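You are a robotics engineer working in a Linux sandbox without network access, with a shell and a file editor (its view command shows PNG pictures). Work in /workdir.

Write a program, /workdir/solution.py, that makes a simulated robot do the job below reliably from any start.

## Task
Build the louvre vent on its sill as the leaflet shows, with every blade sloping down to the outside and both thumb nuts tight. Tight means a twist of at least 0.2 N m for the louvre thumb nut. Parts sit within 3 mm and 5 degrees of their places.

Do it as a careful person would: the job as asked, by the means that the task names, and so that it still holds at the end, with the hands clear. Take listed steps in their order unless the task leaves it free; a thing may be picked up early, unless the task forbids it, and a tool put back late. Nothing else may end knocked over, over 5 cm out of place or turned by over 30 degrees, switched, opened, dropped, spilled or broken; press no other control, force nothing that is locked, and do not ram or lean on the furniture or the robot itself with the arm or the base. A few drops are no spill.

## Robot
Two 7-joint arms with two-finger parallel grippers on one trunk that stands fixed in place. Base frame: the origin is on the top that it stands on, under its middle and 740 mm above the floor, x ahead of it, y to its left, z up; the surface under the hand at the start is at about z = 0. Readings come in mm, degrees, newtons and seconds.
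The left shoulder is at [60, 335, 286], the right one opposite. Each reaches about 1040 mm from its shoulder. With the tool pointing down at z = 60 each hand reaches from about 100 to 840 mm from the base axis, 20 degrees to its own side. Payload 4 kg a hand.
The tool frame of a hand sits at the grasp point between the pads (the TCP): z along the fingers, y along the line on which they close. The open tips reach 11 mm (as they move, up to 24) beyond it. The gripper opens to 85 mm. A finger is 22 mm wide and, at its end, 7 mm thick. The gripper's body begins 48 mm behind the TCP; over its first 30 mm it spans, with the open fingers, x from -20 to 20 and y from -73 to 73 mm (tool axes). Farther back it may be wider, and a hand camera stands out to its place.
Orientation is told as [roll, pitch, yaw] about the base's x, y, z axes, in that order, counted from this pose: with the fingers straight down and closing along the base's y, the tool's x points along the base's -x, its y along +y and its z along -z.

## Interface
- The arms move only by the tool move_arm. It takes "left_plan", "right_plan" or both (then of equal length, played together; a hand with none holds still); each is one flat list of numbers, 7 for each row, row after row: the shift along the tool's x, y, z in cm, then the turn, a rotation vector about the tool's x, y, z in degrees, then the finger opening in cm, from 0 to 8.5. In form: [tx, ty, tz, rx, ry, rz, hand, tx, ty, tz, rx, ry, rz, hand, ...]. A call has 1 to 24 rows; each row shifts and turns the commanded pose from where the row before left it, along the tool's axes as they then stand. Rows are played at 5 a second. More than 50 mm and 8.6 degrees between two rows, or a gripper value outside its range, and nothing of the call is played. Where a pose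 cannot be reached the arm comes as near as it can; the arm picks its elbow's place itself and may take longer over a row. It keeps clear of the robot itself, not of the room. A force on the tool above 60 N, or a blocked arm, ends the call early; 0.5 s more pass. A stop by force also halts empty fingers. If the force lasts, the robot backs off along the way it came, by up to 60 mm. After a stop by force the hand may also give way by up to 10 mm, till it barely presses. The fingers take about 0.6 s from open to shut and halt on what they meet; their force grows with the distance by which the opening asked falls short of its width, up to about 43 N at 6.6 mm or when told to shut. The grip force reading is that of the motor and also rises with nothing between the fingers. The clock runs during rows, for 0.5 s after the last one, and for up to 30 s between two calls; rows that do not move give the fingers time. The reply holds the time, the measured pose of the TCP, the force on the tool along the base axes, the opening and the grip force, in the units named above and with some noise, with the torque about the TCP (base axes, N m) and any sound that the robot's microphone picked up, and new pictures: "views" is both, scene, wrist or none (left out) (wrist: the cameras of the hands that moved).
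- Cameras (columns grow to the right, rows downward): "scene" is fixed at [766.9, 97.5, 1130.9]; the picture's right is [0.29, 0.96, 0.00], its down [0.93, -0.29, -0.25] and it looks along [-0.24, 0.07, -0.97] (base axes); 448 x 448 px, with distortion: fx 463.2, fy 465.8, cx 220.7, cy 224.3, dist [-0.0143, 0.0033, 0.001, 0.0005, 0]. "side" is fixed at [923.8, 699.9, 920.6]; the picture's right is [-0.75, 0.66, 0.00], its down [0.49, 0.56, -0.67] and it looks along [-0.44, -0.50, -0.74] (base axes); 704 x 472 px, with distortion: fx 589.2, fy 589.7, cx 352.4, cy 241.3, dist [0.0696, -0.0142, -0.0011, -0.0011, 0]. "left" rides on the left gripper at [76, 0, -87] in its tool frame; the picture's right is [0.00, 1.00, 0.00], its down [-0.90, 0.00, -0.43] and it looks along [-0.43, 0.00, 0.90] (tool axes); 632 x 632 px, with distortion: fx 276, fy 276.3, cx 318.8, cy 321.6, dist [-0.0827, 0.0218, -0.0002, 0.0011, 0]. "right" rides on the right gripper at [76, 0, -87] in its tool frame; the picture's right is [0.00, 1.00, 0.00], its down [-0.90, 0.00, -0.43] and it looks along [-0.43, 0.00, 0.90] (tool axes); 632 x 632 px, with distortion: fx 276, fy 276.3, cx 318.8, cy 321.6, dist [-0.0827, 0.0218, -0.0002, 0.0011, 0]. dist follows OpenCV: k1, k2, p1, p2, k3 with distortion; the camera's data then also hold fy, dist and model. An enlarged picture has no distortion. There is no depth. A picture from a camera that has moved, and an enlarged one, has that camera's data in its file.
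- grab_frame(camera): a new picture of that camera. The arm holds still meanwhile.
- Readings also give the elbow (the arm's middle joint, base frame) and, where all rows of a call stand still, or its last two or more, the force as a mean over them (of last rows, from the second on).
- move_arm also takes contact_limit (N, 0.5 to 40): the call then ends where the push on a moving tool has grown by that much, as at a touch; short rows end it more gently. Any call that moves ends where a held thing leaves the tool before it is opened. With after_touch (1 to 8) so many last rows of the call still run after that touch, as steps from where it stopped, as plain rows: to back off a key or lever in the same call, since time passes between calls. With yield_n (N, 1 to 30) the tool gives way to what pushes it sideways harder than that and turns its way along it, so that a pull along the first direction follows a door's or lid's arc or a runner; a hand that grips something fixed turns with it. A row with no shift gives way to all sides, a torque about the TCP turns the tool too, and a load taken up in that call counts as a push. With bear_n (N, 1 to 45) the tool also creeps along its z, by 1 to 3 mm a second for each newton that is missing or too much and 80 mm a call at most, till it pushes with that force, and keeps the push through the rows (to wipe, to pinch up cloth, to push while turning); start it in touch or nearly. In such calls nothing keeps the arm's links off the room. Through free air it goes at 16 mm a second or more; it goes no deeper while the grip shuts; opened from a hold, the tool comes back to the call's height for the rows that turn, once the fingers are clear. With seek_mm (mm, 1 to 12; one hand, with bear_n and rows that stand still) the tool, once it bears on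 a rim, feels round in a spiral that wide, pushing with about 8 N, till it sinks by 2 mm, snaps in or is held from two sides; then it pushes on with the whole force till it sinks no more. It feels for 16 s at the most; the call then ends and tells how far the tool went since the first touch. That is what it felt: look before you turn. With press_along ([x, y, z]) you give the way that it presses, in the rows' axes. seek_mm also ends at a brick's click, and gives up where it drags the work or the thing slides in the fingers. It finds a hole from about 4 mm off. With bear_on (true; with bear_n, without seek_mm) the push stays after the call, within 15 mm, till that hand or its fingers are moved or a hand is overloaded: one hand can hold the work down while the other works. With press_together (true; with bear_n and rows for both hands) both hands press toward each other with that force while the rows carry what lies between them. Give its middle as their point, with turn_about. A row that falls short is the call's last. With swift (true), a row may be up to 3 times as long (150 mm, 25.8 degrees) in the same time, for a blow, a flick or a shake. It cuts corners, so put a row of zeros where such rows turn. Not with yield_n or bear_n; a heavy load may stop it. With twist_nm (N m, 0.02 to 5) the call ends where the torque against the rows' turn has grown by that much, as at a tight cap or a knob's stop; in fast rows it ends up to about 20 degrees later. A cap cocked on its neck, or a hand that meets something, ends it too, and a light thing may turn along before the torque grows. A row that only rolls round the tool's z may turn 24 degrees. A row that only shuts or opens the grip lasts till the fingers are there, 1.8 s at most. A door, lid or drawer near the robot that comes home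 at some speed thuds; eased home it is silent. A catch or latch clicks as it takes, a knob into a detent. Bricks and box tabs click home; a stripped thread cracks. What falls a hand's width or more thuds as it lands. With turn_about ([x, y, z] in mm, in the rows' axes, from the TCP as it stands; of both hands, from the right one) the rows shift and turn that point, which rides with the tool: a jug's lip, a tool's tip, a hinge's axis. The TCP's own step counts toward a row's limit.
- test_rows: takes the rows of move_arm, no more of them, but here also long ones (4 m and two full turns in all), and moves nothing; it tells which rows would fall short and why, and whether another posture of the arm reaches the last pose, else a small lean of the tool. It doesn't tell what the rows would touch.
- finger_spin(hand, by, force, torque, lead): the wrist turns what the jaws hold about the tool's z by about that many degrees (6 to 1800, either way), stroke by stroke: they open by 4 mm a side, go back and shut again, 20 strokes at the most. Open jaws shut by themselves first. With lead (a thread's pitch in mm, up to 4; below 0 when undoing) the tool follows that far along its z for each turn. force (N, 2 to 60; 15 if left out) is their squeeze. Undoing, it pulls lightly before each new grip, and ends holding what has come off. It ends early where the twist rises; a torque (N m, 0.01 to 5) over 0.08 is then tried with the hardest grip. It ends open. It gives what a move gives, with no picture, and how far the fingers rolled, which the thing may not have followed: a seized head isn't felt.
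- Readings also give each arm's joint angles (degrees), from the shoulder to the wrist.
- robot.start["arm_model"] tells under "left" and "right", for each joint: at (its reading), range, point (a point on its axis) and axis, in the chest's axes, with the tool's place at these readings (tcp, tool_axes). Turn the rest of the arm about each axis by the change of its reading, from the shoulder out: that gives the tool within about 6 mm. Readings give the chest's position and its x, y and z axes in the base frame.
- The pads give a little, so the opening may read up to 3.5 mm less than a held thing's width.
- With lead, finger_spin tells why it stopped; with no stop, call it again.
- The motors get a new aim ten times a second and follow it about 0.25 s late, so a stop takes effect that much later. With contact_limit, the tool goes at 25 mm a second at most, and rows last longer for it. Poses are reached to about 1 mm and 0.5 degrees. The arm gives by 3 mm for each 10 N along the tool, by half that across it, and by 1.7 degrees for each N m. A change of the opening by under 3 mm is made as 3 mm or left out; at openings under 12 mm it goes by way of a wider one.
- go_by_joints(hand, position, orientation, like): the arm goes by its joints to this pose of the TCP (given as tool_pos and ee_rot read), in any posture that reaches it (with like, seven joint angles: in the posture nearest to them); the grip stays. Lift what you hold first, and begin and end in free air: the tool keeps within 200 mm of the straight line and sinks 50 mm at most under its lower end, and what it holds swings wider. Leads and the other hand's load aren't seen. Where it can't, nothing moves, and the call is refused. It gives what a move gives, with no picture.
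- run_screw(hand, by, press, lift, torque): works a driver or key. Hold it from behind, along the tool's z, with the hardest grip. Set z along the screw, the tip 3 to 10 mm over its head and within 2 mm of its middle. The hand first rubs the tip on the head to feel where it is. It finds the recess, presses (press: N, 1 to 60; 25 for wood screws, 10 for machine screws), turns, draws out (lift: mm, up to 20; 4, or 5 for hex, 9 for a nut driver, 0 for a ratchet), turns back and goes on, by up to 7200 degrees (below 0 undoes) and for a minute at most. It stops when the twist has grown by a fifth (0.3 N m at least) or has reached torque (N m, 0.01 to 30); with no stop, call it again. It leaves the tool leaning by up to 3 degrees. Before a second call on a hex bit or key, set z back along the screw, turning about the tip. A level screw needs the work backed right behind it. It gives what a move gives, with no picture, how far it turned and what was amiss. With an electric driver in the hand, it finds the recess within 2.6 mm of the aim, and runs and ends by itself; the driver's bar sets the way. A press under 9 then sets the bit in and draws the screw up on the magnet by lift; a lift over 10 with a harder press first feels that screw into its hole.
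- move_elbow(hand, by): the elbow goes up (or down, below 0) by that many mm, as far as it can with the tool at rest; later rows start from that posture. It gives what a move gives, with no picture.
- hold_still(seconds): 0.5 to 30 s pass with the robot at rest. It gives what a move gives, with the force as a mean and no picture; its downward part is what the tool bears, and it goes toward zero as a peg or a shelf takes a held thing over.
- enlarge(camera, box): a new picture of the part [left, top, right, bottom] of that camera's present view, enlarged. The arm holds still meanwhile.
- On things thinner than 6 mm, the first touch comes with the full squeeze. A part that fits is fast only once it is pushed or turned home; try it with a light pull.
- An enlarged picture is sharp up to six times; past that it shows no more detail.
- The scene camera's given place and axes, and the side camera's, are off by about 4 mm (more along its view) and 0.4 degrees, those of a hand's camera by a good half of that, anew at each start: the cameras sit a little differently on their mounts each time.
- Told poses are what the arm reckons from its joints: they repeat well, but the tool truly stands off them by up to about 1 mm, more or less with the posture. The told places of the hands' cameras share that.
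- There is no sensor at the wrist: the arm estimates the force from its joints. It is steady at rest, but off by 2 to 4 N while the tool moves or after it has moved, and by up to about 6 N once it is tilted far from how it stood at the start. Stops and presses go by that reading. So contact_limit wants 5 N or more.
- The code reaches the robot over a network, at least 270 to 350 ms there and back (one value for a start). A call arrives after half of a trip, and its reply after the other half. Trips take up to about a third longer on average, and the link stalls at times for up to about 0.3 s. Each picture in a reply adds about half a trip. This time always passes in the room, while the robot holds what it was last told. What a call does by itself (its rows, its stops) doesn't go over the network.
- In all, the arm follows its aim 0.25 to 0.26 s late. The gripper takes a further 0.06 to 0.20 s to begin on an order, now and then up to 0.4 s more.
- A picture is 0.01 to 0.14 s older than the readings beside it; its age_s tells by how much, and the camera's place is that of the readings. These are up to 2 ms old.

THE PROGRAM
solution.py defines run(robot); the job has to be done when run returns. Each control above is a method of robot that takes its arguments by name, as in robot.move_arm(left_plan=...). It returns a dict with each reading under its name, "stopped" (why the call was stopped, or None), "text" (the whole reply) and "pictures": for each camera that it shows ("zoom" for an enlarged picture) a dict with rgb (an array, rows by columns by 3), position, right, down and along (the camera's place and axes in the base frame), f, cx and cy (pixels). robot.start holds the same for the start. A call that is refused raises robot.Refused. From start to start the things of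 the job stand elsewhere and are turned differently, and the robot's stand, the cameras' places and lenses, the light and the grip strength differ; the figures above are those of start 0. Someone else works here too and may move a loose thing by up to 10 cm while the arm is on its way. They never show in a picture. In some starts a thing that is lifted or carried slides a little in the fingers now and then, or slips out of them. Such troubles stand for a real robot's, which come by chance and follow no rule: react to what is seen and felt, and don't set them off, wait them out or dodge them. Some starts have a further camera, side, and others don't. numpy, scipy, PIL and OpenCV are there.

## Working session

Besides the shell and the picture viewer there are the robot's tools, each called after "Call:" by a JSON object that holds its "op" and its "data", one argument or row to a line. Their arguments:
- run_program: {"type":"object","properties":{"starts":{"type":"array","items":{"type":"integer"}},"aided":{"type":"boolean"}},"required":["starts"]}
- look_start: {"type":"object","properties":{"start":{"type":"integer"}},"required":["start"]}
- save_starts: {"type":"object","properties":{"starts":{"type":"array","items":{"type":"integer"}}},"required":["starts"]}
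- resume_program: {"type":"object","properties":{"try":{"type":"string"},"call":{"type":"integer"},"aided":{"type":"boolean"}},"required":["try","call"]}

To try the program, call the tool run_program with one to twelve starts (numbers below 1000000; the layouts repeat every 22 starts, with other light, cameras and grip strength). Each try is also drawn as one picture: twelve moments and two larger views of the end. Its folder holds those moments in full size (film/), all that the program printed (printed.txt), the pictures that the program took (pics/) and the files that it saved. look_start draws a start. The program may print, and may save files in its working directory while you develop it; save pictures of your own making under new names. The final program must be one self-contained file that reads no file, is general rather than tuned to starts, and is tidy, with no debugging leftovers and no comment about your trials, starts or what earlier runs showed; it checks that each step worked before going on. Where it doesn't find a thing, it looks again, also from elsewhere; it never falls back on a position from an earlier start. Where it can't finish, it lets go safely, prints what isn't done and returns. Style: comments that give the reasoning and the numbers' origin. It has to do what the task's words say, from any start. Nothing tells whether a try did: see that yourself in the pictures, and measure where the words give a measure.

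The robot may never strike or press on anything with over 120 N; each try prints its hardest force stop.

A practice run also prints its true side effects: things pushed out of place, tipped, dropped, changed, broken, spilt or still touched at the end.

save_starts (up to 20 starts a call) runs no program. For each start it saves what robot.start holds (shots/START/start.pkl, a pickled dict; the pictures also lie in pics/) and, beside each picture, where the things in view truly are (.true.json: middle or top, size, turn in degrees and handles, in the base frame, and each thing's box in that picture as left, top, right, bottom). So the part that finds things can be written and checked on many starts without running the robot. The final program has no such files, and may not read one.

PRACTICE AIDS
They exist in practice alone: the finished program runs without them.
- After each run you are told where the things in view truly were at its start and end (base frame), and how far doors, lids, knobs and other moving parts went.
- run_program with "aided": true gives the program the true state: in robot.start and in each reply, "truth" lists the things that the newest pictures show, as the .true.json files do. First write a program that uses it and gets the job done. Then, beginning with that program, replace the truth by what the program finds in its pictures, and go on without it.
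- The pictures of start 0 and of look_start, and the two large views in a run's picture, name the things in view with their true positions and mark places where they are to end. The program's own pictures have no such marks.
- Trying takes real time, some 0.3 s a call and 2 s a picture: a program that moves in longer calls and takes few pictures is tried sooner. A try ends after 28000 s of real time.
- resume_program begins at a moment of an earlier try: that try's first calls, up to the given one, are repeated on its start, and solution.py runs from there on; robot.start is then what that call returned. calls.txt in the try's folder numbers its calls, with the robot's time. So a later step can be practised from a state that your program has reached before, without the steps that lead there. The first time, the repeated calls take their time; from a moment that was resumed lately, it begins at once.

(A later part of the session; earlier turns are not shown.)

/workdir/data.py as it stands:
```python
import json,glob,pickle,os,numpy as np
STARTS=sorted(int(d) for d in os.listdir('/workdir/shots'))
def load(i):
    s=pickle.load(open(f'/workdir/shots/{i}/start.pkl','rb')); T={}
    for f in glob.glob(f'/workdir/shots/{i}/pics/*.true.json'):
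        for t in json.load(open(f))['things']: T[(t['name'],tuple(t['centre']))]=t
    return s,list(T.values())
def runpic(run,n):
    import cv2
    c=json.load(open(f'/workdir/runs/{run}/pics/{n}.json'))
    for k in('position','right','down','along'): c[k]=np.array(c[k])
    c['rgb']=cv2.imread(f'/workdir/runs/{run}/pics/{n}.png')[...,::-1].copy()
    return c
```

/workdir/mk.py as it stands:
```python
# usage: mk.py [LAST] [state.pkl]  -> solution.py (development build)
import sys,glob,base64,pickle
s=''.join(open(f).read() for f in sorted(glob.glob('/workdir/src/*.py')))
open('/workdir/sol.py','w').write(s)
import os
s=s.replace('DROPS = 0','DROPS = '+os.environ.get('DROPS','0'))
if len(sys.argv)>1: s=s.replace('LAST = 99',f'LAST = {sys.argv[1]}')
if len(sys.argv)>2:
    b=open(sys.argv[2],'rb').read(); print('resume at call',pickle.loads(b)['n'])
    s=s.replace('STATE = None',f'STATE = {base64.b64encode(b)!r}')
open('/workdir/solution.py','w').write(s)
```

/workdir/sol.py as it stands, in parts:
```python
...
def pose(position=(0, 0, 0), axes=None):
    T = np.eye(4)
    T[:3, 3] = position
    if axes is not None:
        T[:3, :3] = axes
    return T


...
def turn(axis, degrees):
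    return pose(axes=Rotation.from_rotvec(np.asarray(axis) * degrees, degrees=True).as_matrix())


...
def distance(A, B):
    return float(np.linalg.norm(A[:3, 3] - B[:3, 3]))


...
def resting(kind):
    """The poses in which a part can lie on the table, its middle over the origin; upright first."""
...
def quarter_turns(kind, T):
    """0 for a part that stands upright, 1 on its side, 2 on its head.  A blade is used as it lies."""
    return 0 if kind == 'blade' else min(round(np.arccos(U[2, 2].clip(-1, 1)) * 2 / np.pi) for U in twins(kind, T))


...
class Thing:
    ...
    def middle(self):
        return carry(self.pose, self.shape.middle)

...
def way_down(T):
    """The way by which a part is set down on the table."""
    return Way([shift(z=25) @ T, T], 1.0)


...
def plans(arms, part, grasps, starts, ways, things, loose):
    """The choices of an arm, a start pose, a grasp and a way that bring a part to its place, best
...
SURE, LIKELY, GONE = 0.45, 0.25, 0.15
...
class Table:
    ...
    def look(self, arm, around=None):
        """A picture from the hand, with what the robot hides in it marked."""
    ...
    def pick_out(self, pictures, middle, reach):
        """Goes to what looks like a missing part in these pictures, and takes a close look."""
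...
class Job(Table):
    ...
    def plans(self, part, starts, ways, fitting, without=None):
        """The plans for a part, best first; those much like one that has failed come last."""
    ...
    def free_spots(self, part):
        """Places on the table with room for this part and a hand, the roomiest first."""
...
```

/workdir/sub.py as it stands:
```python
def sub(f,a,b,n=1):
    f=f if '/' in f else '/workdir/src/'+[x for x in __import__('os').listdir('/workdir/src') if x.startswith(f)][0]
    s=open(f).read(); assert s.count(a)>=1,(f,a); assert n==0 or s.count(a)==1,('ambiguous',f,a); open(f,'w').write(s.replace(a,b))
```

```bash
cd /workdir && cat src/c_vision.py
```

```text
# -------------------------------------------------------------------------------------- vision

BINS = 8    # edge directions told apart in the search
CAMERA_SLACK = (2.0, 2.0, 3.0, 0.3, 0.3, 0.3)   # how far a hand's camera may sit off its told pose


class Picture:
    """One picture with its camera.  Work is done on the logarithm of the colours, so that an
    edge or a hue counts the same in shade as in light."""

    def __init__(self, data, wood=None, fix=np.eye(4)):
        self.told = pose(data['position'], Rotation.from_matrix(
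            np.array([data['right'], data['down'], data['along']]).T).as_matrix())
        self.focal = np.array([data['f'], data.get('fy', data['f'])])
        self.centre = np.array([data['cx'], data['cy']])
        self.dist = data.get('dist')
        self.rgb = np.asarray(data['rgb'], np.uint8)
        self.size = np.array(self.rgb.shape[1::-1])
        self.free = np.ones(self.rgb.shape[:2], np.uint8)   # 0 where the robot is in the way
        self.cache = {}
        self.set_fix(fix)
        self.wood = self.table_colour(wood)

    def set_fix(self, fix):
        self.frame = self.told @ fix
        self.eye = self.frame[:3, 3]

    def project(self, points, frame=None):
        frame = self.frame if frame is None else frame
        local = (points - frame[:3, 3]) @ frame[:3, :3]
        xy = np.clip(local[..., :2] / np.maximum(local[..., 2:], 1.0), -2, 2)
        if self.dist is not None:
            k1, k2, p1, p2, k3 = self.dist
            x, y = xy[..., 0], xy[..., 1]
            r = x * x + y * y
            grow = 1 + r * (k1 + r * (k2 + r * k3))
            xy = np.stack([x * grow + 2 * p1 * x * y + p2 * (r + 2 * x * x),
                           y * grow + p1 * (r + 2 * y * y) + 2 * p2 * x * y], -1)
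        return xy * self.focal + self.centre

    def scale(self, point):
        """Pixels per mm at a point."""
        return self.focal[0] / max((point - self.eye) @ self.frame[:3, 2], 30.0)

    def sample(self, image, uv, smooth=True):
        maps = np.ascontiguousarray(uv, np.float32).reshape(-1, uv.shape[-2], 2)
        out = cv2.remap(image, maps, None, cv2.INTER_LINEAR if smooth else cv2.INTER_NEAREST,
                        borderMode=cv2.BORDER_REPLICATE if smooth else cv2.BORDER_CONSTANT)
        return out.reshape(uv.shape[:-1] + image.shape[2:])

    def shows(self, points):
        uv = self.project(points)
        return (self.sample(self.free, uv, False) > 0) & ((uv > 3) & (uv < self.size - 4)).all(-1)

    def outline(self, corners):
        ahead = ((corners - self.eye) @ self.frame[:3, 2]).max() > 0
        return cv2.convexHull((self.project(corners) if ahead else np.zeros((1, 2))).astype(np.int32))

    def cover(self, corners):
        """Marks the outline of something that hides what lies behind it."""
        cv2.fillConvexPoly(self.free, self.outline(corners), 0)

    def smooth(self, blur, part=np.s_[:]):
        # The offset of 10 grey levels keeps the grain of black areas from counting as edges.
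        return cv2.GaussianBlur(self.rgb[part].astype(np.float32), (0, 0), blur) + 10

    def log(self, blur, step=1):
        return np.log(self.smooth(blur)[::step, ::step])

    def table_colour(self, known):
        """The table's colour, against which all others are told: the warmest third of what lies
        in front of the robot, or what matches the hue that this camera is known to give it."""
        if known is None:
            log = self.log(1.0)
            grid = np.stack(np.meshgrid(np.arange(60, 620, 6.0), np.arange(-350, 400, 6.0), [0.0]), -1).reshape(-1, 3)
            colours = self.sample(log, self.project(grid))[self.shows(grid)]
            colours = colours if len(colours) > 200 else log[::6, ::6].reshape(-1, 3)
            warmth = colours @ [2, -1, -1]
            return np.median(colours[warmth >= np.percentile(warmth, 65)], 0)
        colours = self.log(1.0, 6).reshape(-1, 3) - known
        alike = np.abs(colours - colours[:, 1:2]).max(1) < 0.08
        return known + (np.median(colours[alike, 1]) if alike.sum() > 300 else 0)

    def paint(self, colour, uv):
        """How much these pixels look like this colour, 0 to 1.  Against the table, the parts'
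        red/green and blue/green ratios measure (logarithms): green -0.7, 0.1; holders -0.17, 0.4;
        blades -0.1, 0.2; brass 0, -0.4."""
        if colour not in self.cache:
            d = self.log(1.0) - self.wood.astype(np.float32)
            light, red, blue = d[..., 1], d[..., 0] - d[..., 1], d[..., 2] - d[..., 1]
            plain = ramp(red, -0.45, -0.3)
            self.cache[colour] = np.uint8(255 * {
                'green': lambda: ramp(-red - 0.4 * blue, 0.1, 0.28),
                'black': lambda: plain * ramp(blue, 0.1, 0.24) * ramp(-light, 0.15, 0.55),
                'grey': lambda: plain * ramp(blue, 0.12, 0.26) * ramp(light, -1.1, -0.7),
                'cream': lambda: plain * ramp(blue - red, 0.08, 0.2) * ramp(-blue, -0.42, -0.32) * ramp(light, -0.6, 0.1),
                'brass': lambda: np.maximum(ramp(-blue, 0.08, 0.25), ramp(light, 0.45, 0.7)) * plain,
            }[colour]())
        return self.sample(self.cache[colour], uv) / np.float32(255)

    def evidence(self, tolerance):
        """For each edge direction, how surely (0 to 255) there is such an edge within this many
        pixels; and how many pixels make one cell of these maps."""
        step = max(1, round(tolerance / 1.4))
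        spread = tolerance > 0.5
        if (step, spread) not in self.cache:
            log = self.log(max(0.8, 0.5 * step), step)
            gx, gy = cv2.Sobel(log, -1, 1, 0, scale=0.25), cv2.Sobel(log, -1, 0, 1, scale=0.25)
            xx, xy, yy = (gx * gx).mean(2), (gx * gy).mean(2), (gy * gy).mean(2)
            maps = []
            for a in np.arange(BINS) * np.pi / BINS:
                c, s = np.float32(np.cos(a)), np.float32(np.sin(a))
                across = np.maximum(c * c * xx + 2 * c * s * xy + s * s * yy, 0)
                edge = np.maximum(np.sqrt(across) - 1.5 * np.sqrt(np.maximum(xx + yy - across, 0)) - 0.015, 0)
                edge = edge / (edge + 0.07)
                if spread:
                    edge = 0.7 * cv2.dilate(edge, cv2.getStructuringElement(cv2.MORPH_CROSS, (3, 3))) + 0.3 * cv2.blur(edge, (3, 3))
                maps.append(np.uint8(255 * edge))
            self.cache[step, spread] = np.array(maps)
        return self.cache[step, spread], step


def edge_samples(picture, shape, T, others=(), most=None):
    """The shape's visible edge samples: points, pixels, normals in the picture (pointing out of
    the shape where they are outline), whether they are outline, and how much each counts."""
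    index, outline = shape.edges_seen(T, picture.eye, others)
    points = carry(T, shape.points[index])
    uv = picture.project(points)
    along = picture.project(points + 0.2 * shape.tangents[index] @ T[:3, :3].T) - uv
    normals = along[:, ::-1] * [1, -1] / np.maximum(np.linalg.norm(along, axis=1, keepdims=True), 1e-9)
    out = picture.project(points + 0.2 * shape.faces[index].sum(1) @ T[:3, :3].T) - uv
    normals[(normals * out).sum(1) < 0] *= -1
    weights = shape.length[index] * np.where(shape.rim[index], 1.5, np.where(outline, 1.0, 0.6))
    # The edges across a long part are short, but they alone tell where it is lengthwise.
    spread = (normals.T * weights) @ normals / max(weights.sum(), 1e-9) + 0.01 * np.eye(2)
    weights *= np.sqrt((normals @ np.linalg.inv(spread) * normals).sum(1))
    if most and len(index) > most:
        keep = np.searchsorted(np.cumsum(weights) / weights.sum(), (np.arange(most) + 0.5) / most)
        return points[keep], uv[keep], normals[keep], outline[keep], np.ones(most)
    return points, uv, normals, outline, weights


def match(picture, shape, T, shifts, tolerance, others=()):
    """How well the shape fits the picture, 0 to 1, for each of these shifts (n, 3) of its pose.

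    Edges count most; its colour has to fill the outline and to end there.  What is hidden or
    outside the picture counts as a poor match, so that a clear view wins over a doubtful one."""
    points, uv, normals, outline, weights = edge_samples(picture, shape, T, others, 160)
    if len(points) < 12:
        return np.zeros(len(shifts))
    scale = picture.scale(points.mean(0))
    maps, step = picture.evidence(tolerance * scale)

    def shifted(points, uv):
        rates = np.stack([picture.project(points + e) - uv for e in np.eye(3)], 1)
        return (uv[:, None] + shifts @ rates).astype(np.float32)

    def mean(values, uv, weights, unknown):
        seen = picture.sample(picture.free, uv, False)
        return weights @ np.where(seen, values, unknown) / max(weights.sum(), 1e-9)

    at = shifted(points, uv)
    bins = np.round(np.arctan2(normals[:, 1], normals[:, 0]) * BINS / np.pi).astype(int) % BINS
    cell = np.clip(np.rint(at / step).astype(np.int32), 0, np.array(maps.shape[:0:-1]) - 1)
    edges = mean(maps[bins[:, None], cell[..., 1], cell[..., 0]] / 255, at, weights, 0.3)
    body = carry(T, shape.inside)
    body = body[~blocked(body, picture.eye, others)]
    fill = beyond = 0.5
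    if len(body):
        within = shifted(body, picture.project(body))
        fill = mean(picture.paint(shape.colour, within), within, np.ones(len(body)), 0.4)
    if outline.any():
        past = at[outline] + (normals[outline] * (2 + 2 * tolerance * scale))[:, None].astype(np.float32)
        beyond = mean(picture.paint(shape.colour, past), past, np.ones(len(past)), 0.5)
    return edges * (0.35 + 0.65 * fill) * (1 - 0.3 * beyond)


def search(pictures, shape, T, axis, turns, plane, reach, step, others=()):
    """The best match among turns about an axis through the shape's middle and shifts of up to
    reach along the two directions of a plane.  Gives the score and the pose."""
    steps = np.arange(-round(reach / step), round(reach / step) + 1) * step
    shifts = np.array(list(itertools.product(steps, steps))) @ np.array(plane)
    middle = pose(carry(T, shape.middle))
    best = (-1.0, T)
    for degrees in turns:
        turned = middle @ turn(axis, degrees) @ inverse(middle) @ T
        scores = np.mean([match(p, shape, turned, shifts, 0.7 * step, others) for p in pictures], 0)
        if scores.max() > best[0]:
            best = (float(scores.max()), pose(shifts[scores.argmax()]) @ turned)
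    return best


def home_in(pictures, shape, T, axis, plane, reach, swing, others=(), finest=0.6):
    """search in ever finer steps, from a pose that is right within reach and swing."""
    middle = carry(T, shape.middle)
    finest = max(finest, 0.7 / max(p.scale(middle) for p in pictures))
    arm = np.linalg.norm(np.cross(carry(T, shape.corners) - middle, axis), axis=1).max()
    step = max(reach / 6, finest)
    while True:
        degrees = np.degrees(1.6 * step / arm)
        n = int(np.ceil(swing / degrees))
        turns = np.arange(-n, n + 1) * swing / max(n, 1)
        score, T = search(pictures, shape, T, axis, turns, plane, reach, step, others)
        if step <= finest:
            return score, T
        reach, swing, step = 1.5 * step, min(swing, 1.2 * degrees), max(step / 2.5, finest)


def proposals(pictures, shape, rest, middle, reach, count):
    """Poses on the table, within reach of middle, where the shape's colour fills its outline.

    The pictures are laid out on level planes, where moving the shape only shifts its points."""
    cell = 4.0 if shape.radius < 100 else 7.0
    pad = int(shape.radius / cell) + 6
    n = int(reach / cell)
    steps = np.arange(-n - pad, n + pad + 1) * cell
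    grid = np.stack(np.meshgrid(middle[0] + steps, middle[1] + steps, indexing='ij'), -1)
    rest = pose(-carry(rest, shape.middle) * [1, 1, 0]) @ rest
    inside, corners = carry(rest, shape.inside), carry(rest, shape.corners)
    (x0, y0, _), (x1, y1, top) = corners.min(0) - 9, corners.max(0) + [9, 9, 0]
    around = [(x, y, top) for s in np.linspace(0, 1, 5) for x, y in (
        (x0 + s * (x1 - x0), y0), (x0 + s * (x1 - x0), y1), (x0, y0 + s * (y1 - y0)), (x1, y0 + s * (y1 - y0)))]
    around, against = (carry(rest, shape.stripes[1]), 1.0) if shape.stripes else (around, 0.7)
    points = np.r_[inside, around]
    weights = np.r_[np.full(len(inside), 1 / len(inside)), np.full(len(around), -against / len(around))]
    rise = max(8.0, top / 8)
    levels = np.round(points[:, 2] / rise).astype(int)
    planes = {}
    for level in set(levels):
        at = np.dstack([grid, np.full(grid.shape[:2], level * rise)])
        total, views = 0.02, 0.1
        for picture in pictures:
            uv = picture.project(at)
            # Steep views count most: in them things hide least of each other.
            seen = picture.sample(picture.free, uv, False) * unit(picture.eye - at)[..., 2] ** 4
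            total, views = total + seen * picture.paint(shape.colour, uv), views + seen
        planes[level] = cv2.blur((total / views).astype(np.float32), (2, 2))
    yaws = np.arange(0, 360, 30 if shape.radius < 40 else 15 if shape.radius < 100 else 6)
    scores = np.zeros((len(yaws), 2 * n + 1, 2 * n + 1), np.float32)
    for score, yaw in zip(scores, yaws):
        cells = np.round(carry(turn(Z, yaw), points)[:, :2] / cell).astype(int).clip(-pad, pad) + pad
        for (i, j), level, weight in zip(cells, levels, weights):
            score += np.float32(weight) * planes[level][i:i + 2 * n + 1, j:j + 2 * n + 1]
    best = scores.max(0)
    peaks = np.argwhere((best >= ndimage.maximum_filter(best, 7)) & (best > 0.06))
    peaks = sorted(peaks, key=lambda p: -best[tuple(p)])[:count]
    return [shift(*grid[i + pad, j + pad]) @ turn(Z, yaws[scores[:, i, j].argmax()]) @ rest for i, j in peaks]


def in_sight(picture, shape, T, others=()):
    """The share of the shape that the picture would show."""
    body = carry(T, shape.inside)
    return np.mean(picture.shows(body) & ~blocked(body, picture.eye, others))


def best_views(pictures, shape, T, others=(), most=3):
    """The pictures that show most of the shape, largest and from above."""
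    middle = carry(T, shape.middle)
    worth = [in_sight(p, shape, T, others) ** 2 * np.sqrt(min(p.scale(middle), 2)) * unit(p.eye - middle)[2]
             for p in pictures]
    return [pictures[k] for k in np.argsort(worth)[::-1][:most] if worth[k] > max(0.5 * max(worth), 0.1)]


def in_the_way(things, shape, T, pictures):
    """The solids of those things that may hide some of the shape in these pictures."""
    middle, solids = carry(T, shape.middle), []
    rays = np.concatenate([np.linspace(middle, middle + 400 * unit(p.eye - middle), 30) for p in pictures])
    for thing in things:
        if point_gaps(rays, thing.boxes()).min() < shape.radius + 15:
            solids += thing.solids()
    return solids


def detect(pictures, kind, middle, reach, count, rest=np.eye(4), things=()):
    """Up to count (score, pose) of a kind of thing that rests on the table, the best first.
    things: what is known to be there; it hides what is behind it and takes up its room."""
< truncated lines 277-330 >
...urn np.maximum(said, 0.2 * picture.sample(self.hides, uv, False) - 0.3) * picture.sample(self.open, uv, False)

    def rate(self, shape, axes, middles, tolerance):
        """How well the shape accounts for the picture in each of many poses, right within tolerance mm."""
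        picture, tolerance = self.picture, tolerance * self.picture.scale(middles.mean(0))
        eyes = (picture.eye - middles)[:, None] @ axes + shape.middle

        def placed(points):
            return (points - shape.middle) @ axes.swapaxes(1, 2) + middles[:, None]

        # The fill counts by the area that it covers, so it is best where it covers all there is.
        points, normals = shape.skin
        colour = picture.sample(cv2.GaussianBlur(self.colour, (0, 0), 0.5 * tolerance), picture.project(placed(points)), False)
        fill = 4 * (np.maximum((unit(eyes - points) * normals).sum(-1), 0) * colour).mean(1)
        some = np.nonzero(shape.sharp)[0]
        some = some[np.linspace(0, len(some) - 1, 64).astype(int)]
        shown = (((eyes - shape.points[some])[:, :, None] * shape.faces[some]).sum(-1) > 0).any(-1)
        edges = self.edges(placed(shape.points[some]), shape.tangents[some] @ axes.swapaxes(1, 2), tolerance)
        return 0.5 * fill + 2 * (edges * shown).mean(1)

    def segments(self):
        """The longest straight edges that nothing known accounts for, as rays (n, 2, 3) to their ends."""
        picture = self.picture
        grey = np.uint8(np.clip(110 * (picture.log(0.6).mean(2) - 3.2), 0, 255))
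        found = cv2.createLineSegmentDetector().detect(grey)[0]
        ends = np.zeros((1, 2, 2), np.float32) if found is None else found.reshape(-1, 2, 2)
        new = picture.sample(self.open, np.linspace(ends[:, 0], ends[:, 1], 12, axis=1), False).mean(1)
        ends = ends[np.argsort(-np.linalg.norm(ends[:, 1] - ends[:, 0], axis=1) * ramp(new, 0.3, 0.6))[:100]]
        xy = cv2.undistortPoints(((ends - picture.centre) / picture.focal).reshape(-1, 1, 2), np.eye(3),
                                 np.array(picture.dist if picture.dist is not None else np.zeros(5), float))
        return np.c_[xy[:, 0], np.ones(len(xy))].reshape(-1, 2, 3) @ picture.frame[:3, :3].T


def straight_edges(clues, middle, reach, longest, count):
    """Straight edges in space, (n, 2, 3), that no known thing accounts for.  Any two segments from
    two pictures give one; those are kept that all pictures bear out best."""
    lines = []
    for (eye, rays), (other, others) in itertools.permutations([(c.picture.eye, c.segments()) for c in clues], 2):
        normals = np.cross(others[:, 0], others[:, 1])
        depths = ((other - eye) @ normals.T) / (rays @ normals.T + 1e-12)
        ends = (eye + depths[..., None] * rays[:, :, None]).swapaxes(1, 2)
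        # The second segment has to show the same stretch of the line, or nearly.
        shared = (unit(ends.mean(2) - other) * unit(others.mean(1))).sum(-1) > (unit(others[:, 0]) * unit(others[:, 1])).sum(1)
        lines.append(ends[shared])
    lines = np.concatenate(lines)
    lengths = np.linalg.norm(lines[:, 1] - lines[:, 0], axis=1)
    within = (np.abs(lines[..., 2] - 110) < 114) & (np.linalg.norm(lines[..., :2] - middle[:2], axis=-1) < reach)
    lines = lines[within.all(1) & (lengths > longest / 8) & (lengths < 1.1 * longest)][:30000]
    if not len(lines):
        return lines
    points, run = np.linspace(lines[:, 0], lines[:, 1], 12, axis=1), lines[:, 1] - lines[:, 0]
    said = sum(clue.edges(points, unit(run)[:, None], 1.4).mean(1) for clue in clues)
    return lines[np.argsort(-said * np.linalg.norm(run, axis=1) ** 0.5)[:count]]


def patches(clues, middle, reach, count):
    """The places, on the table or above it, where the pictures agree on colour that nothing known
    accounts for; the plainest first."""
    steps = np.arange(-reach, reach, 7.0)
    grid = np.stack(np.meshgrid(middle[0] + steps, middle[1] + steps, np.arange(3, CEILING + 20, 9), indexing='ij'), -1)
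    votes = np.zeros(grid.shape[:3], np.float32)
    for clue in clues:
        for k in range(grid.shape[2]):
            votes[..., k] += clue.picture.sample(clue.colour, clue.picture.project(grid[:, :, k]), False)
    votes = ndimage.gaussian_filter(votes, 0.7) - grid[..., 2] / 1000
    peaks = np.argwhere((votes >= ndimage.maximum_filter(votes, 11)) & (votes > 0.3))
    return [grid[tuple(p)] for p in sorted(peaks, key=lambda p: -votes[tuple(p)])[:count]]


def detect_askew(pictures, kind, middle, reach, things, random):
    """As detect, for a part that may lie anyhow and on other things.  Poses are drawn that put an
    edge of it on a straight edge, or its body on a patch of its colour; then they are bred: the
    best are kept and varied, ever more finely."""
    shape = SHAPES[kind]
    if len(pictures) < 2:
        return []
    clues = [Clues(picture, shape.colour, things) for picture in pictures]
    size = np.ptp(shape.corners, axis=0) / 2
    arms = np.sqrt((size ** 2).sum() - size ** 2)   # how far it reaches out from each of its axes
    axes, middles = [], []
    for line in straight_edges(clues, middle, reach, 2 * size.max(), 40) if kind != 'nut' else ():
        k = random.choice(np.nonzero(shape.sharp)[0], 300)
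        run = unit(line[1] - line[0]) * random.choice((-1, 1), (300, 1))
        # A half turn about the line midway between two directions takes the one to the other.
        turns = Rotation.from_rotvec(run * random.uniform(0, 2 * np.pi, (300, 1))) * Rotation.from_rotvec(
            np.pi * unit(run + shape.tangents[k] + 1e-9))
        axes.append(turns.as_matrix())
        middles.append(line.mean(0) - turns.apply(shape.points[k] - shape.middle))
    for place in patches(clues, middle, reach, 4):
        turns = Rotation.random(1000, random)
        axes.append(turns.as_matrix())
        middles.append(place + turns.apply(random.uniform(-0.7, 0.7, (1000, 3)) * size))
    if not axes:
        return []
    axes, middles = np.concatenate(axes), np.concatenate(middles)
    quarters = Rotation.create_group('O')
    quarters = quarters[np.argsort(quarters.magnitude())]
    for tolerance in np.repeat([4.5, 3, 2, 1.3], 6):
        sunk = np.maximum((axes[:, 2] @ (shape.middle - shape.corners).T).max(1) - middles[:, 2], 0)
        scores = np.concatenate([sum(clue.rate(shape, axes[k:k + 1200], middles[k:k + 1200], tolerance) for clue in clues)
                                 for k in range(0, len(axes), 1200)]) - sunk / 10
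        # Up to six families are kept, each of poses with much the same ends.
        order, families = np.argsort(-scores), []
        while len(order) and len(families) < 6:
            reaches = np.abs(axes[order] * size).sum(2)
            kin = np.linalg.norm(np.c_[middles[order] - middles[order[0]], reaches - reaches[0]], axis=1) < 0.4 * shape.radius
            families.append(order[kin][:8])
            order = order[~kin]
        best = np.concatenate(families)
        parents = np.r_[best, random.choice(best, 1100)]
        change = random.normal(0, 1, (len(parents), 6)) * (random.random((len(parents), 6)) < 0.5)
        change *= tolerance * np.exp(random.normal(-0.2, 0.8, (len(parents), 1)))
        # A part looks much the same after a quarter or half turn, so some are turned that far.
        flips = quarters[random.integers(24, size=len(parents)) * (random.random(len(parents)) < 0.15)]
        turns = (flips * Rotation.from_rotvec(change[:, 3:] / arms)).as_matrix()
        change[:len(best)], turns[:len(best)] = 0, np.eye(3)
        winners = [pose(middles[family[0]], axes[family[0]]) @ pose(-shape.middle) for family in families]
        middles = middles[parents] + (axes[parents] @ (change[:, :3] * np.sqrt(size / size.min()))[..., None])[..., 0]
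        axes = axes[parents] @ turns
    found = []
    for T in winners:
        others = in_the_way(things, shape, T, pictures)
        T = refine(pictures, shape, T, np.r_[3, 3, 3, np.degrees(3 / arms)], 3, others)[0]
        if can_rest(shape, T, things):
            found.append(home_in(pictures, shape, T, Z, (X, Y), 1, 0, others))
    return sorted(found, key=lambda f: -f[0])


def can_rest(shape, T, things):
    """Whether a part in this pose would touch the table or a known thing, and reach into neither."""
    body, edges = carry(T, shape.inside), carry(T, shape.points)
    buried = [(body @ planes[:, :3].T + planes[:, 3]).max(1) < -0.5 for thing in things for planes in thing.solids()]
    gap = hand_clearance(T[None], shape.boxes, np.concatenate([t.boxes() for t in things]))[0]
    return edges[:, 2].min() > -2.5 and np.any(buried, 0).mean() < 0.07 and gap < 6


def find_leaflet(pictures):
    """The leaflet's pose, by the layout of its print: the outline alone is too often hidden.
    Gives it as detect does; the score is the factor by which it beats the best pose elsewhere."""
    x, up = np.meshgrid(np.arange(-200, 201, 12.5), np.arange(10, 300, 17.0))
    ink = np.clip(sum(share * ramp(x, a - 6, a + 6) * ramp(-x, -b - 6, -b + 6) * ramp(up, c - 6, c + 6)
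                      * ramp(-up, -d - 6, -d + 6) for a, b, c, d, share in PRINT), 0, 1)
    ink -= ndimage.gaussian_filter(ink, 1.8)
    points = carry(LEAN_BACK, np.dstack([x, 0 * x, up]))
    cell, pad = 7.0, 42
    grid = np.stack(np.meshgrid(np.arange(-350 - pad * cell, 950 + pad * cell, cell),
                                np.arange(-750 - pad * cell, 750 + pad * cell, cell), indexing='ij'), -1)
    n, m = grid.shape[0] - 2 * pad, grid.shape[1] - 2 * pad
    planes = np.zeros((len(points),) + grid.shape[:2], np.float32)
    for picture in pictures:
        grey = picture.log(1.5)[..., 1].copy()
        for plane, row in zip(planes, points):
            at = np.dstack([grid, np.full(grid.shape[:2], row[0, 2])])
            light = picture.sample(grey, picture.project(at))
            plane += picture.shows(at) * np.tanh(3 * (cv2.GaussianBlur(light, (0, 0), 3.5) - light))
    yaws = np.arange(0, 360, 3)
    scores = np.zeros((len(yaws), n, m), np.float32)
    for score, yaw in zip(scores, yaws):
        cells = np.round(carry(turn(Z, yaw), points)[..., :2] / cell).astype(int) + pad
        for row, k in zip(*np.nonzero(np.abs(ink) > 0.12)):
            i, j = cells[row, k]
            score += np.float32(ink[row, k]) * planes[row, i:i + n, j:j + m]
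    k, i, j = np.unravel_index(scores.argmax(), scores.shape)
    best = scores.max()
    scores[:, max(i - 6, 0):i + 7, max(j - 6, 0):j + 7] = 0
    T = shift(*grid[i + pad, j + pad]) @ turn(Z, yaws[k])
    return [(best / scores.max(), refine(pictures, SHAPES['leaflet'], T, (8, 8, 0, 0, 0, 3), 14)[0])]


def overlap(kind_a, A, kind_b, B):
    a, b = move_boxes(A, SHAPES[kind_a].boxes), move_boxes(B, SHAPES[kind_b].boxes)
    return box_gaps(np.repeat(a, len(b), 0), np.tile(b, (len(a), 1))).min() < (8 if kind_a == kind_b == 'blade' else -5)


def edges_across(picture, uv, normals, span, width):
    """The edges within span pixels along each normal: their offsets and strengths, (n, k) each."""
    step = max(0.5, span / 14)
    t = np.arange(-16, 17) * step
    sideways = np.linspace(-width, width, 5)[:, None, None, None] * (normals[:, None, ::-1] * [1, -1])
    at = uv[:, None] + t[:, None] * normals[:, None] + sideways
    (left, top), (right, bottom) = (np.maximum(limit, 0).astype(int) for limit in (at.min((0, 1, 2)) - 4, at.max((0, 1, 2)) + 5))
    profile = picture.sample(picture.smooth(max(0.6, 0.8 * step), np.s_[top:bottom, left:right]), at - (left, top)).mean(0)
    slope = np.linalg.norm(profile[:, 2:] - profile[:, :-2], axis=-1)
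    before, here, after = slope[:, :-2], slope[:, 1:-1], slope[:, 2:]
    peak = (here > before) & (here >= after)
    offsets = t[2:-2] + step * np.where(peak, (before - after) / np.minimum(2 * (before + after - 2 * here), -1e-6), 0)
    contrast = np.maximum(here / np.linalg.norm(profile[:, 2:-2], axis=-1) - 0.012, 0)
    return offsets, peak * contrast / (contrast + 0.08)


def refine(pictures, shape, T, slack, span, others=(), frame=None, calibrate=False):
    """Least-squares fit of the shape's edges to the pictures, from a pose that is right within
    span mm.  slack: how far the pose may be off (0: not at all) along and about the axes of frame,
    else its own through its middle.  With calibrate, the camera's seat on the hand is fitted too.

    Gives the pose and the share of the visible edges that was found on it."""
    first, pivot = T, pose(shape.middle) if frame is None else inverse(T) @ frame
    prior = np.r_[np.maximum(slack, 1e-4), CAMERA_SLACK if calibrate else np.full(6, 1e-4)]
    share = 0.0
    for blur in span * 0.5 ** np.arange(1, max(2.5, np.log2(span / 0.12))):
        lines = []
        for picture in pictures:
            points, uv, normals, _, worth = edge_samples(picture, shape, T, others)
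            keep = picture.shows(points) if len(points) else []
            if np.sum(keep) < 5:
                continue
            points, uv, normals, worth = points[keep], uv[keep], normals[keep], worth[keep]
            scale = picture.scale(points.mean(0))
            sigma = max(blur * scale, 0.5)
            offsets, strengths = edges_across(picture, uv, normals, 3 * sigma, min(0.4 * shape.length.mean() * scale, 8))
            # How each point's place across its edge changes with the pose and with the camera's seat.
            pull = np.stack([((picture.project(points + 0.1 * e) - uv) * normals).sum(1) for e in np.eye(3)], 1) * 10
            rates = [sign * np.c_[pull @ F[:3, :3], np.radians(np.cross(points - F[:3, 3], pull)) @ F[:3, :3]]
                     for sign, F in ((1, T @ pivot), (-1, picture.frame))]
            # A picture's errors are not independent: it counts as 35 points at the most.
            worth *= min(len(points), 35) / worth.sum()
            lines.append((np.hstack(rates), offsets, strengths, np.full(len(points), sigma), worth))
        if not lines:
            return T, 0.0
        rates, offsets, strengths, sigma, worth = (np.concatenate(a) for a in zip(*lines))
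        fix = inverse(pictures[0].told) @ pictures[0].frame
        gone = np.r_[apart(first @ pivot, T @ pivot), apart(np.eye(4), fix) * calibrate]
        change = np.zeros(12)
        for _ in range(6):
            near = strengths * np.exp(-0.5 * ((offsets - (rates @ change)[:, None]) / sigma[:, None]) ** 2)
            total = near.sum(1)
            weights = worth * total / (total + 0.15) / sigma ** 2
            change = np.linalg.solve((rates.T * weights) @ rates + np.diag(prior ** -2.0),
                                     (rates.T * weights) @ ((near * offsets).sum(1) / (total + 1e-9)) - gone / prior ** 2)
        share = float(worth @ (total > 0.1) / worth.sum())
        T = T @ pivot @ twist(change[:6]) @ inverse(pivot)
        if calibrate:
            for picture in pictures:
                picture.set_fix(fix @ twist(change[6:]))
    return T, share
```

```bash
cd /workdir && python3 - <<'EOF'
from sub import sub
sub('g_', '''        for other in sorted((t for t in self.loose if t is not part and t.kind != 'blade'), key=gap)[:4]:
            if next(self.plans(part, [part.pose], ways, True, other), None):
                spots = sorted(self.free_spots(other), key=lambda spot: -np.linalg.norm(spot - other.middle()))
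                goals = [way_down(pose(spot) @ turn(Z, yaw) @ resting(other.kind)[0]) for spot in spots[:3] for yaw in range(0, 360, 45)]
                plan = next(self.plans(other, [other.pose], goals, False), None)
                if plan:
                    return other, plan
        return None
''', '''        for other in sorted((t for t in self.loose if t is not part), key=gap)[:6]:
            if next(self.plans(part, [part.pose], ways, True, other), None):
                spots = sorted(self.free_spots(other), key=lambda spot: -np.linalg.norm(spot - other.middle()))
                for spot in [None] * (other.kind == 'blade') + spots:
                    stands = [T for quarters in range(quarter_turns(other.kind, other.pose) + 1) for T in self.stands(other, spot, quarters)]
                    plan = next(self.plans(other, [other.pose], [way_down(T) for T in stands if distance(T, other.pose) > 30], False), None)
                    if plan:
                        return other, plan
        return None
''')
sub('f_', '''    def pick_out(self, pictures, middle, reach):
        """Goes to what looks like a missing part in these pictures, and takes a close look."""''','''    def pick_out(self, pictures, middle, reach, askew=False):
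        """Goes to what looks like a missing part in these pictures, and takes a close look.
        With askew, a part is also looked for that does not lie on the bare table."""''')
sub('f_', "if max(found, key=lambda f: f[0], default=[0])[0] < SURE:", "if askew and max(found, key=lambda f: f[0], default=[0])[0] < SURE:")
sub('f_', "self.pick_out(pictures, middle, 260)", "self.pick_out(pictures, middle, 260, askew=True)")
EOF
DROPS=1 python3 mk.py 6; python3 -m pyflakes sol.py 2>/dev/null | head; timeout 500 python3 t9.py 0 1 6 14; cat t16.py | head -30
```

```text
0 gre:l0.39/40 bla:l0.10/35 bla:r0.35/25 gre:l0.38/40 bla:l0.08/25 bla:r0.37/35 gre:l0.58/40 RELAY-bla:r0.22/30 bla:r0.49/35 bla:r0.32/38 gre:l0.57/10 bla:l0.86/25 bla:l0.39/38 cha:l0.33/0 cha:l0.24/0 hea:l0.73/0 nut:l0.81/0 31
1 gre:r0.40/40 bla:r0.39/40 bla:l0.63/35 gre:r0.17/35 bla:l0.47/45 bla:l0.63/35 gre:r0.65/45 bla:r0.50/35 bla:l0.63/35 gre:r0.84/0 bla:r0.24/35 bla:l0.67/35 cha:r0.33/0 cha:r0.32/0 hea:r0.80/0 nut:r0.83/0 9
6 gre:l0.37/45 bla:l0.13/35 bla:r0.46/25 gre:l0.61/40 RELAY-bla:r0.39/10 bla:r0.34/35 bla:r0.46/25 gre:l0.35/40 RELAY-bla:l0.37/15 bla:r0.49/35 bla:r0.47/25 gre:l0.86/25 bla:l0.84/0 bla:r0.50/25 cha:l0.31/0 cha:l0.16/15 hea:l0.80/0 nut:l0.94/0 26
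14 RELAY-gre:r0.67/5 gre:r0.61/40 bla:l0.21/35 bla:l0.66/35 gre:r0.43/40 bla:r0.19/30 bla:l0.66/35 gre:r0.58/40 bla:r0.59/45 bla:l0.66/35 gre:r0.82/15 RELAY-bla:r0.54/15 bla:r0.86/25 bla:l0.70/35 cha:r0.33/0 cha:r0.33/0 hea:r0.78/0 nut:r0.97/0 14
from t13 import *
import resource,time
def mem(s): print(s,resource.getrusage(0).ru_maxrss//1024,'MB',round(time.process_time(),1),'s',flush=True)
mem('import')
for run in sys.argv[1:]:
    P=survey_pictures(run,60)[:12]; mem('pics')
    f=detect(P[:4],'sill',(350,0),550,1); print([(round(s,2),apart(np.eye(4),T)[[0,1,5]].round(1)) for s,T in f]); S=f[0][1]; things=[Thing('sill',S)]; mem('sill')
    for cam in('left','right'):
        Q=[p for p in P if p.cam==cam]
        T = home_in(Q, SHAPES['sill'], S, Z, (X, Y), 9, 2, finest=1.5)[1]
        T, share = refine(Q, SHAPES['sill'], T, (5, 5, 0.5, 0, 0, 2), 8, calibrate=True); print(share,apart(np.eye(4),T),apart(Q[0].told,Q[0].frame))
    mem('cal')
    f=find_leaflet(P); print(f[0][0],apart(np.eye(4),f[0][1])); things.append(Thing('leaflet',f[0][1])); mem('leaflet')
    for kind,n in [('rack',1),*KIT.items()]:
        f=detect(P,kind,(350,0,0),560,n+1,things=things); print(kind,[(round(s,2),*apart(np.eye(4),T)[[0,1,5]].round().astype(int).tolist()) for s,T in f])
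        things+=[Thing(kind,T) for s,T in f[:n]]
    mem('parts')
```

```bash
cd /workdir && ls runs | tail -8 && ls runs/* -d | tail -3 && grep -n "DROPS = \|^LAST" solution.py && sed -n 1,25p t13.py
```

```text
020_start240
020_start241
021_start244
021_start248
021_start249
021_start254
021_start257
021_start262
runs/021_start254
runs/021_start257
runs/021_start262
2295:LAST = 6
2303:DROPS = 1
import sys,glob,re
from data import *; from sol import *
from t5 import Fake
def survey_pictures(run,last=999):
    names=sorted(os.path.basename(f)[:-4] for f in glob.glob(f'runs/{run}/pics/*.png'))
    names=[n for n in names if 0<int(n[:3])<=last]
    wood={}; P=[]
    for n in names:
        cam=n[4:]
        if cam not in('left','right'): continue
        p=Picture(runpic(run,n),wood.get(cam)); wood.setdefault(cam,p.wood); p.name=n; p.cam=cam
        tool=p.told@inverse(CAMERA)
        for b in move_boxes(tool,hand_boxes(85)[:7]): p.cover(box_corners(b))
        for b in np.r_[BASES,POLE[1:],[box((-20,20),(-20,20),(z,z+100)) for z in range(0,800,100)]]: p.cover(box_corners(b))
        P.append(p)
    return P
if __name__=='__main__':
    P=survey_pictures('019_start220',38)
    ims=[]
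    for p in P[:4]:
        print(p.name,p.wood)
        ims+= [p.rgb[...,::-1].astype(np.uint8), np.dstack([p.paint('cream')*255]*3).astype(np.uint8)]
    im=np.vstack([np.hstack(ims[0::2]),np.hstack(ims[1::2])]); cv2.imwrite('v/a.png',cv2.resize(im,None,fx=0.58,fy=0.58,interpolation=cv2.INTER_AREA))
```

```bash
cd /workdir && (python3 t16.py 021_start244 021_start249 021_start257 > o1.txt 2>&1 & python3 t16.py 021_start248 021_start254 021_start262 > o2.txt 2>&1; wait); grep -hv " MB " o1.txt o2.txt | python3 -c "
import sys,re
for l in sys.stdin:
    if l[0].isalpha(): print(l.split(' [')[0], re.findall(r'\((?:np.float64\()?(0\.\d+)',l), end='; ')
    elif l[0]=='[': print(); print('sill',re.findall(r'\((?:np.float64\()?(0\.\d+)',l), end='; ')
    else: print(l[:4],end='; ')
"
```

```text
sill ['0.4']; 0.92; 0.91; 1.32; rack ['0.74']; channel ['0.57', '0.48', '0.27']; head ['0.66', '0.25']; grey holder ['0.61', '0.58', '0.55', '0.5', '0.22']; black holder ['0.72', '0.72', '0.69', '0.67', '0.29']; nut ['0.71', '0.62', '0.18']; 
sill ['0.35']; 0.92; 0.83; 1.40; rack ['0.72', '0.22']; channel ['0.59', '0.31', '0.27']; head ['0.67', '0.34']; grey holder ['0.58', '0.57', '0.57', '0.57', '0.29']; black holder ['0.7', '0.66', '0.66', '0.65', '0.32']; nut ['0.61', '0.57', '0.17']; 
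sill ['0.37']; 0.83; 0.91; 1.60; rack ['0.73', '0.09']; channel ['0.6', '0.59', '0.23']; head ['0.52', '0.24']; grey holder ['0.61', '0.6', '0.54', '0.52', '0.28']; black holder ['0.7', '0.66', '0.65', '0.62', '0.18']; nut ['0.66', '0.6', '0.16']; 
sill ['0.32']; 0.82; 0.90; 1.36; rack ['0.75', '0.27']; channel ['0.63', '0.41', '0.25']; head ['0.59', '0.34']; grey holder ['0.6', '0.59', '0.48', '0.48', '0.4']; black holder ['0.63', '0.63', '0.61', '0.53', '0.29']; nut ['0.43', '0.24', '0.21']; 
sill ['0.41']; 0.87; 0.85; 2.37; rack ['0.71']; channel ['0.46', '0.35', '0.13']; head ['0.65', '0.13']; grey holder ['0.59', '0.57', '0.51', '0.5', '0.25']; black holder ['0.7', '0.67', '0.65', '0.63', '0.34']; nut ['0.68', '0.65', '0.24']; 
sill ['0.38']; 0.92; 0.91; 1.66; rack ['0.75', '0.09']; channel ['0.63', '0.61', '0.26']; head ['0.68', '0.25']; grey holder ['0.62', '0.61', '0.59', '0.53', '0.37']; black holder ['0.73', '0.71', '0.7', '0.66', '0.25']; nut ['0.72', '0.66', '0.19']; 
```

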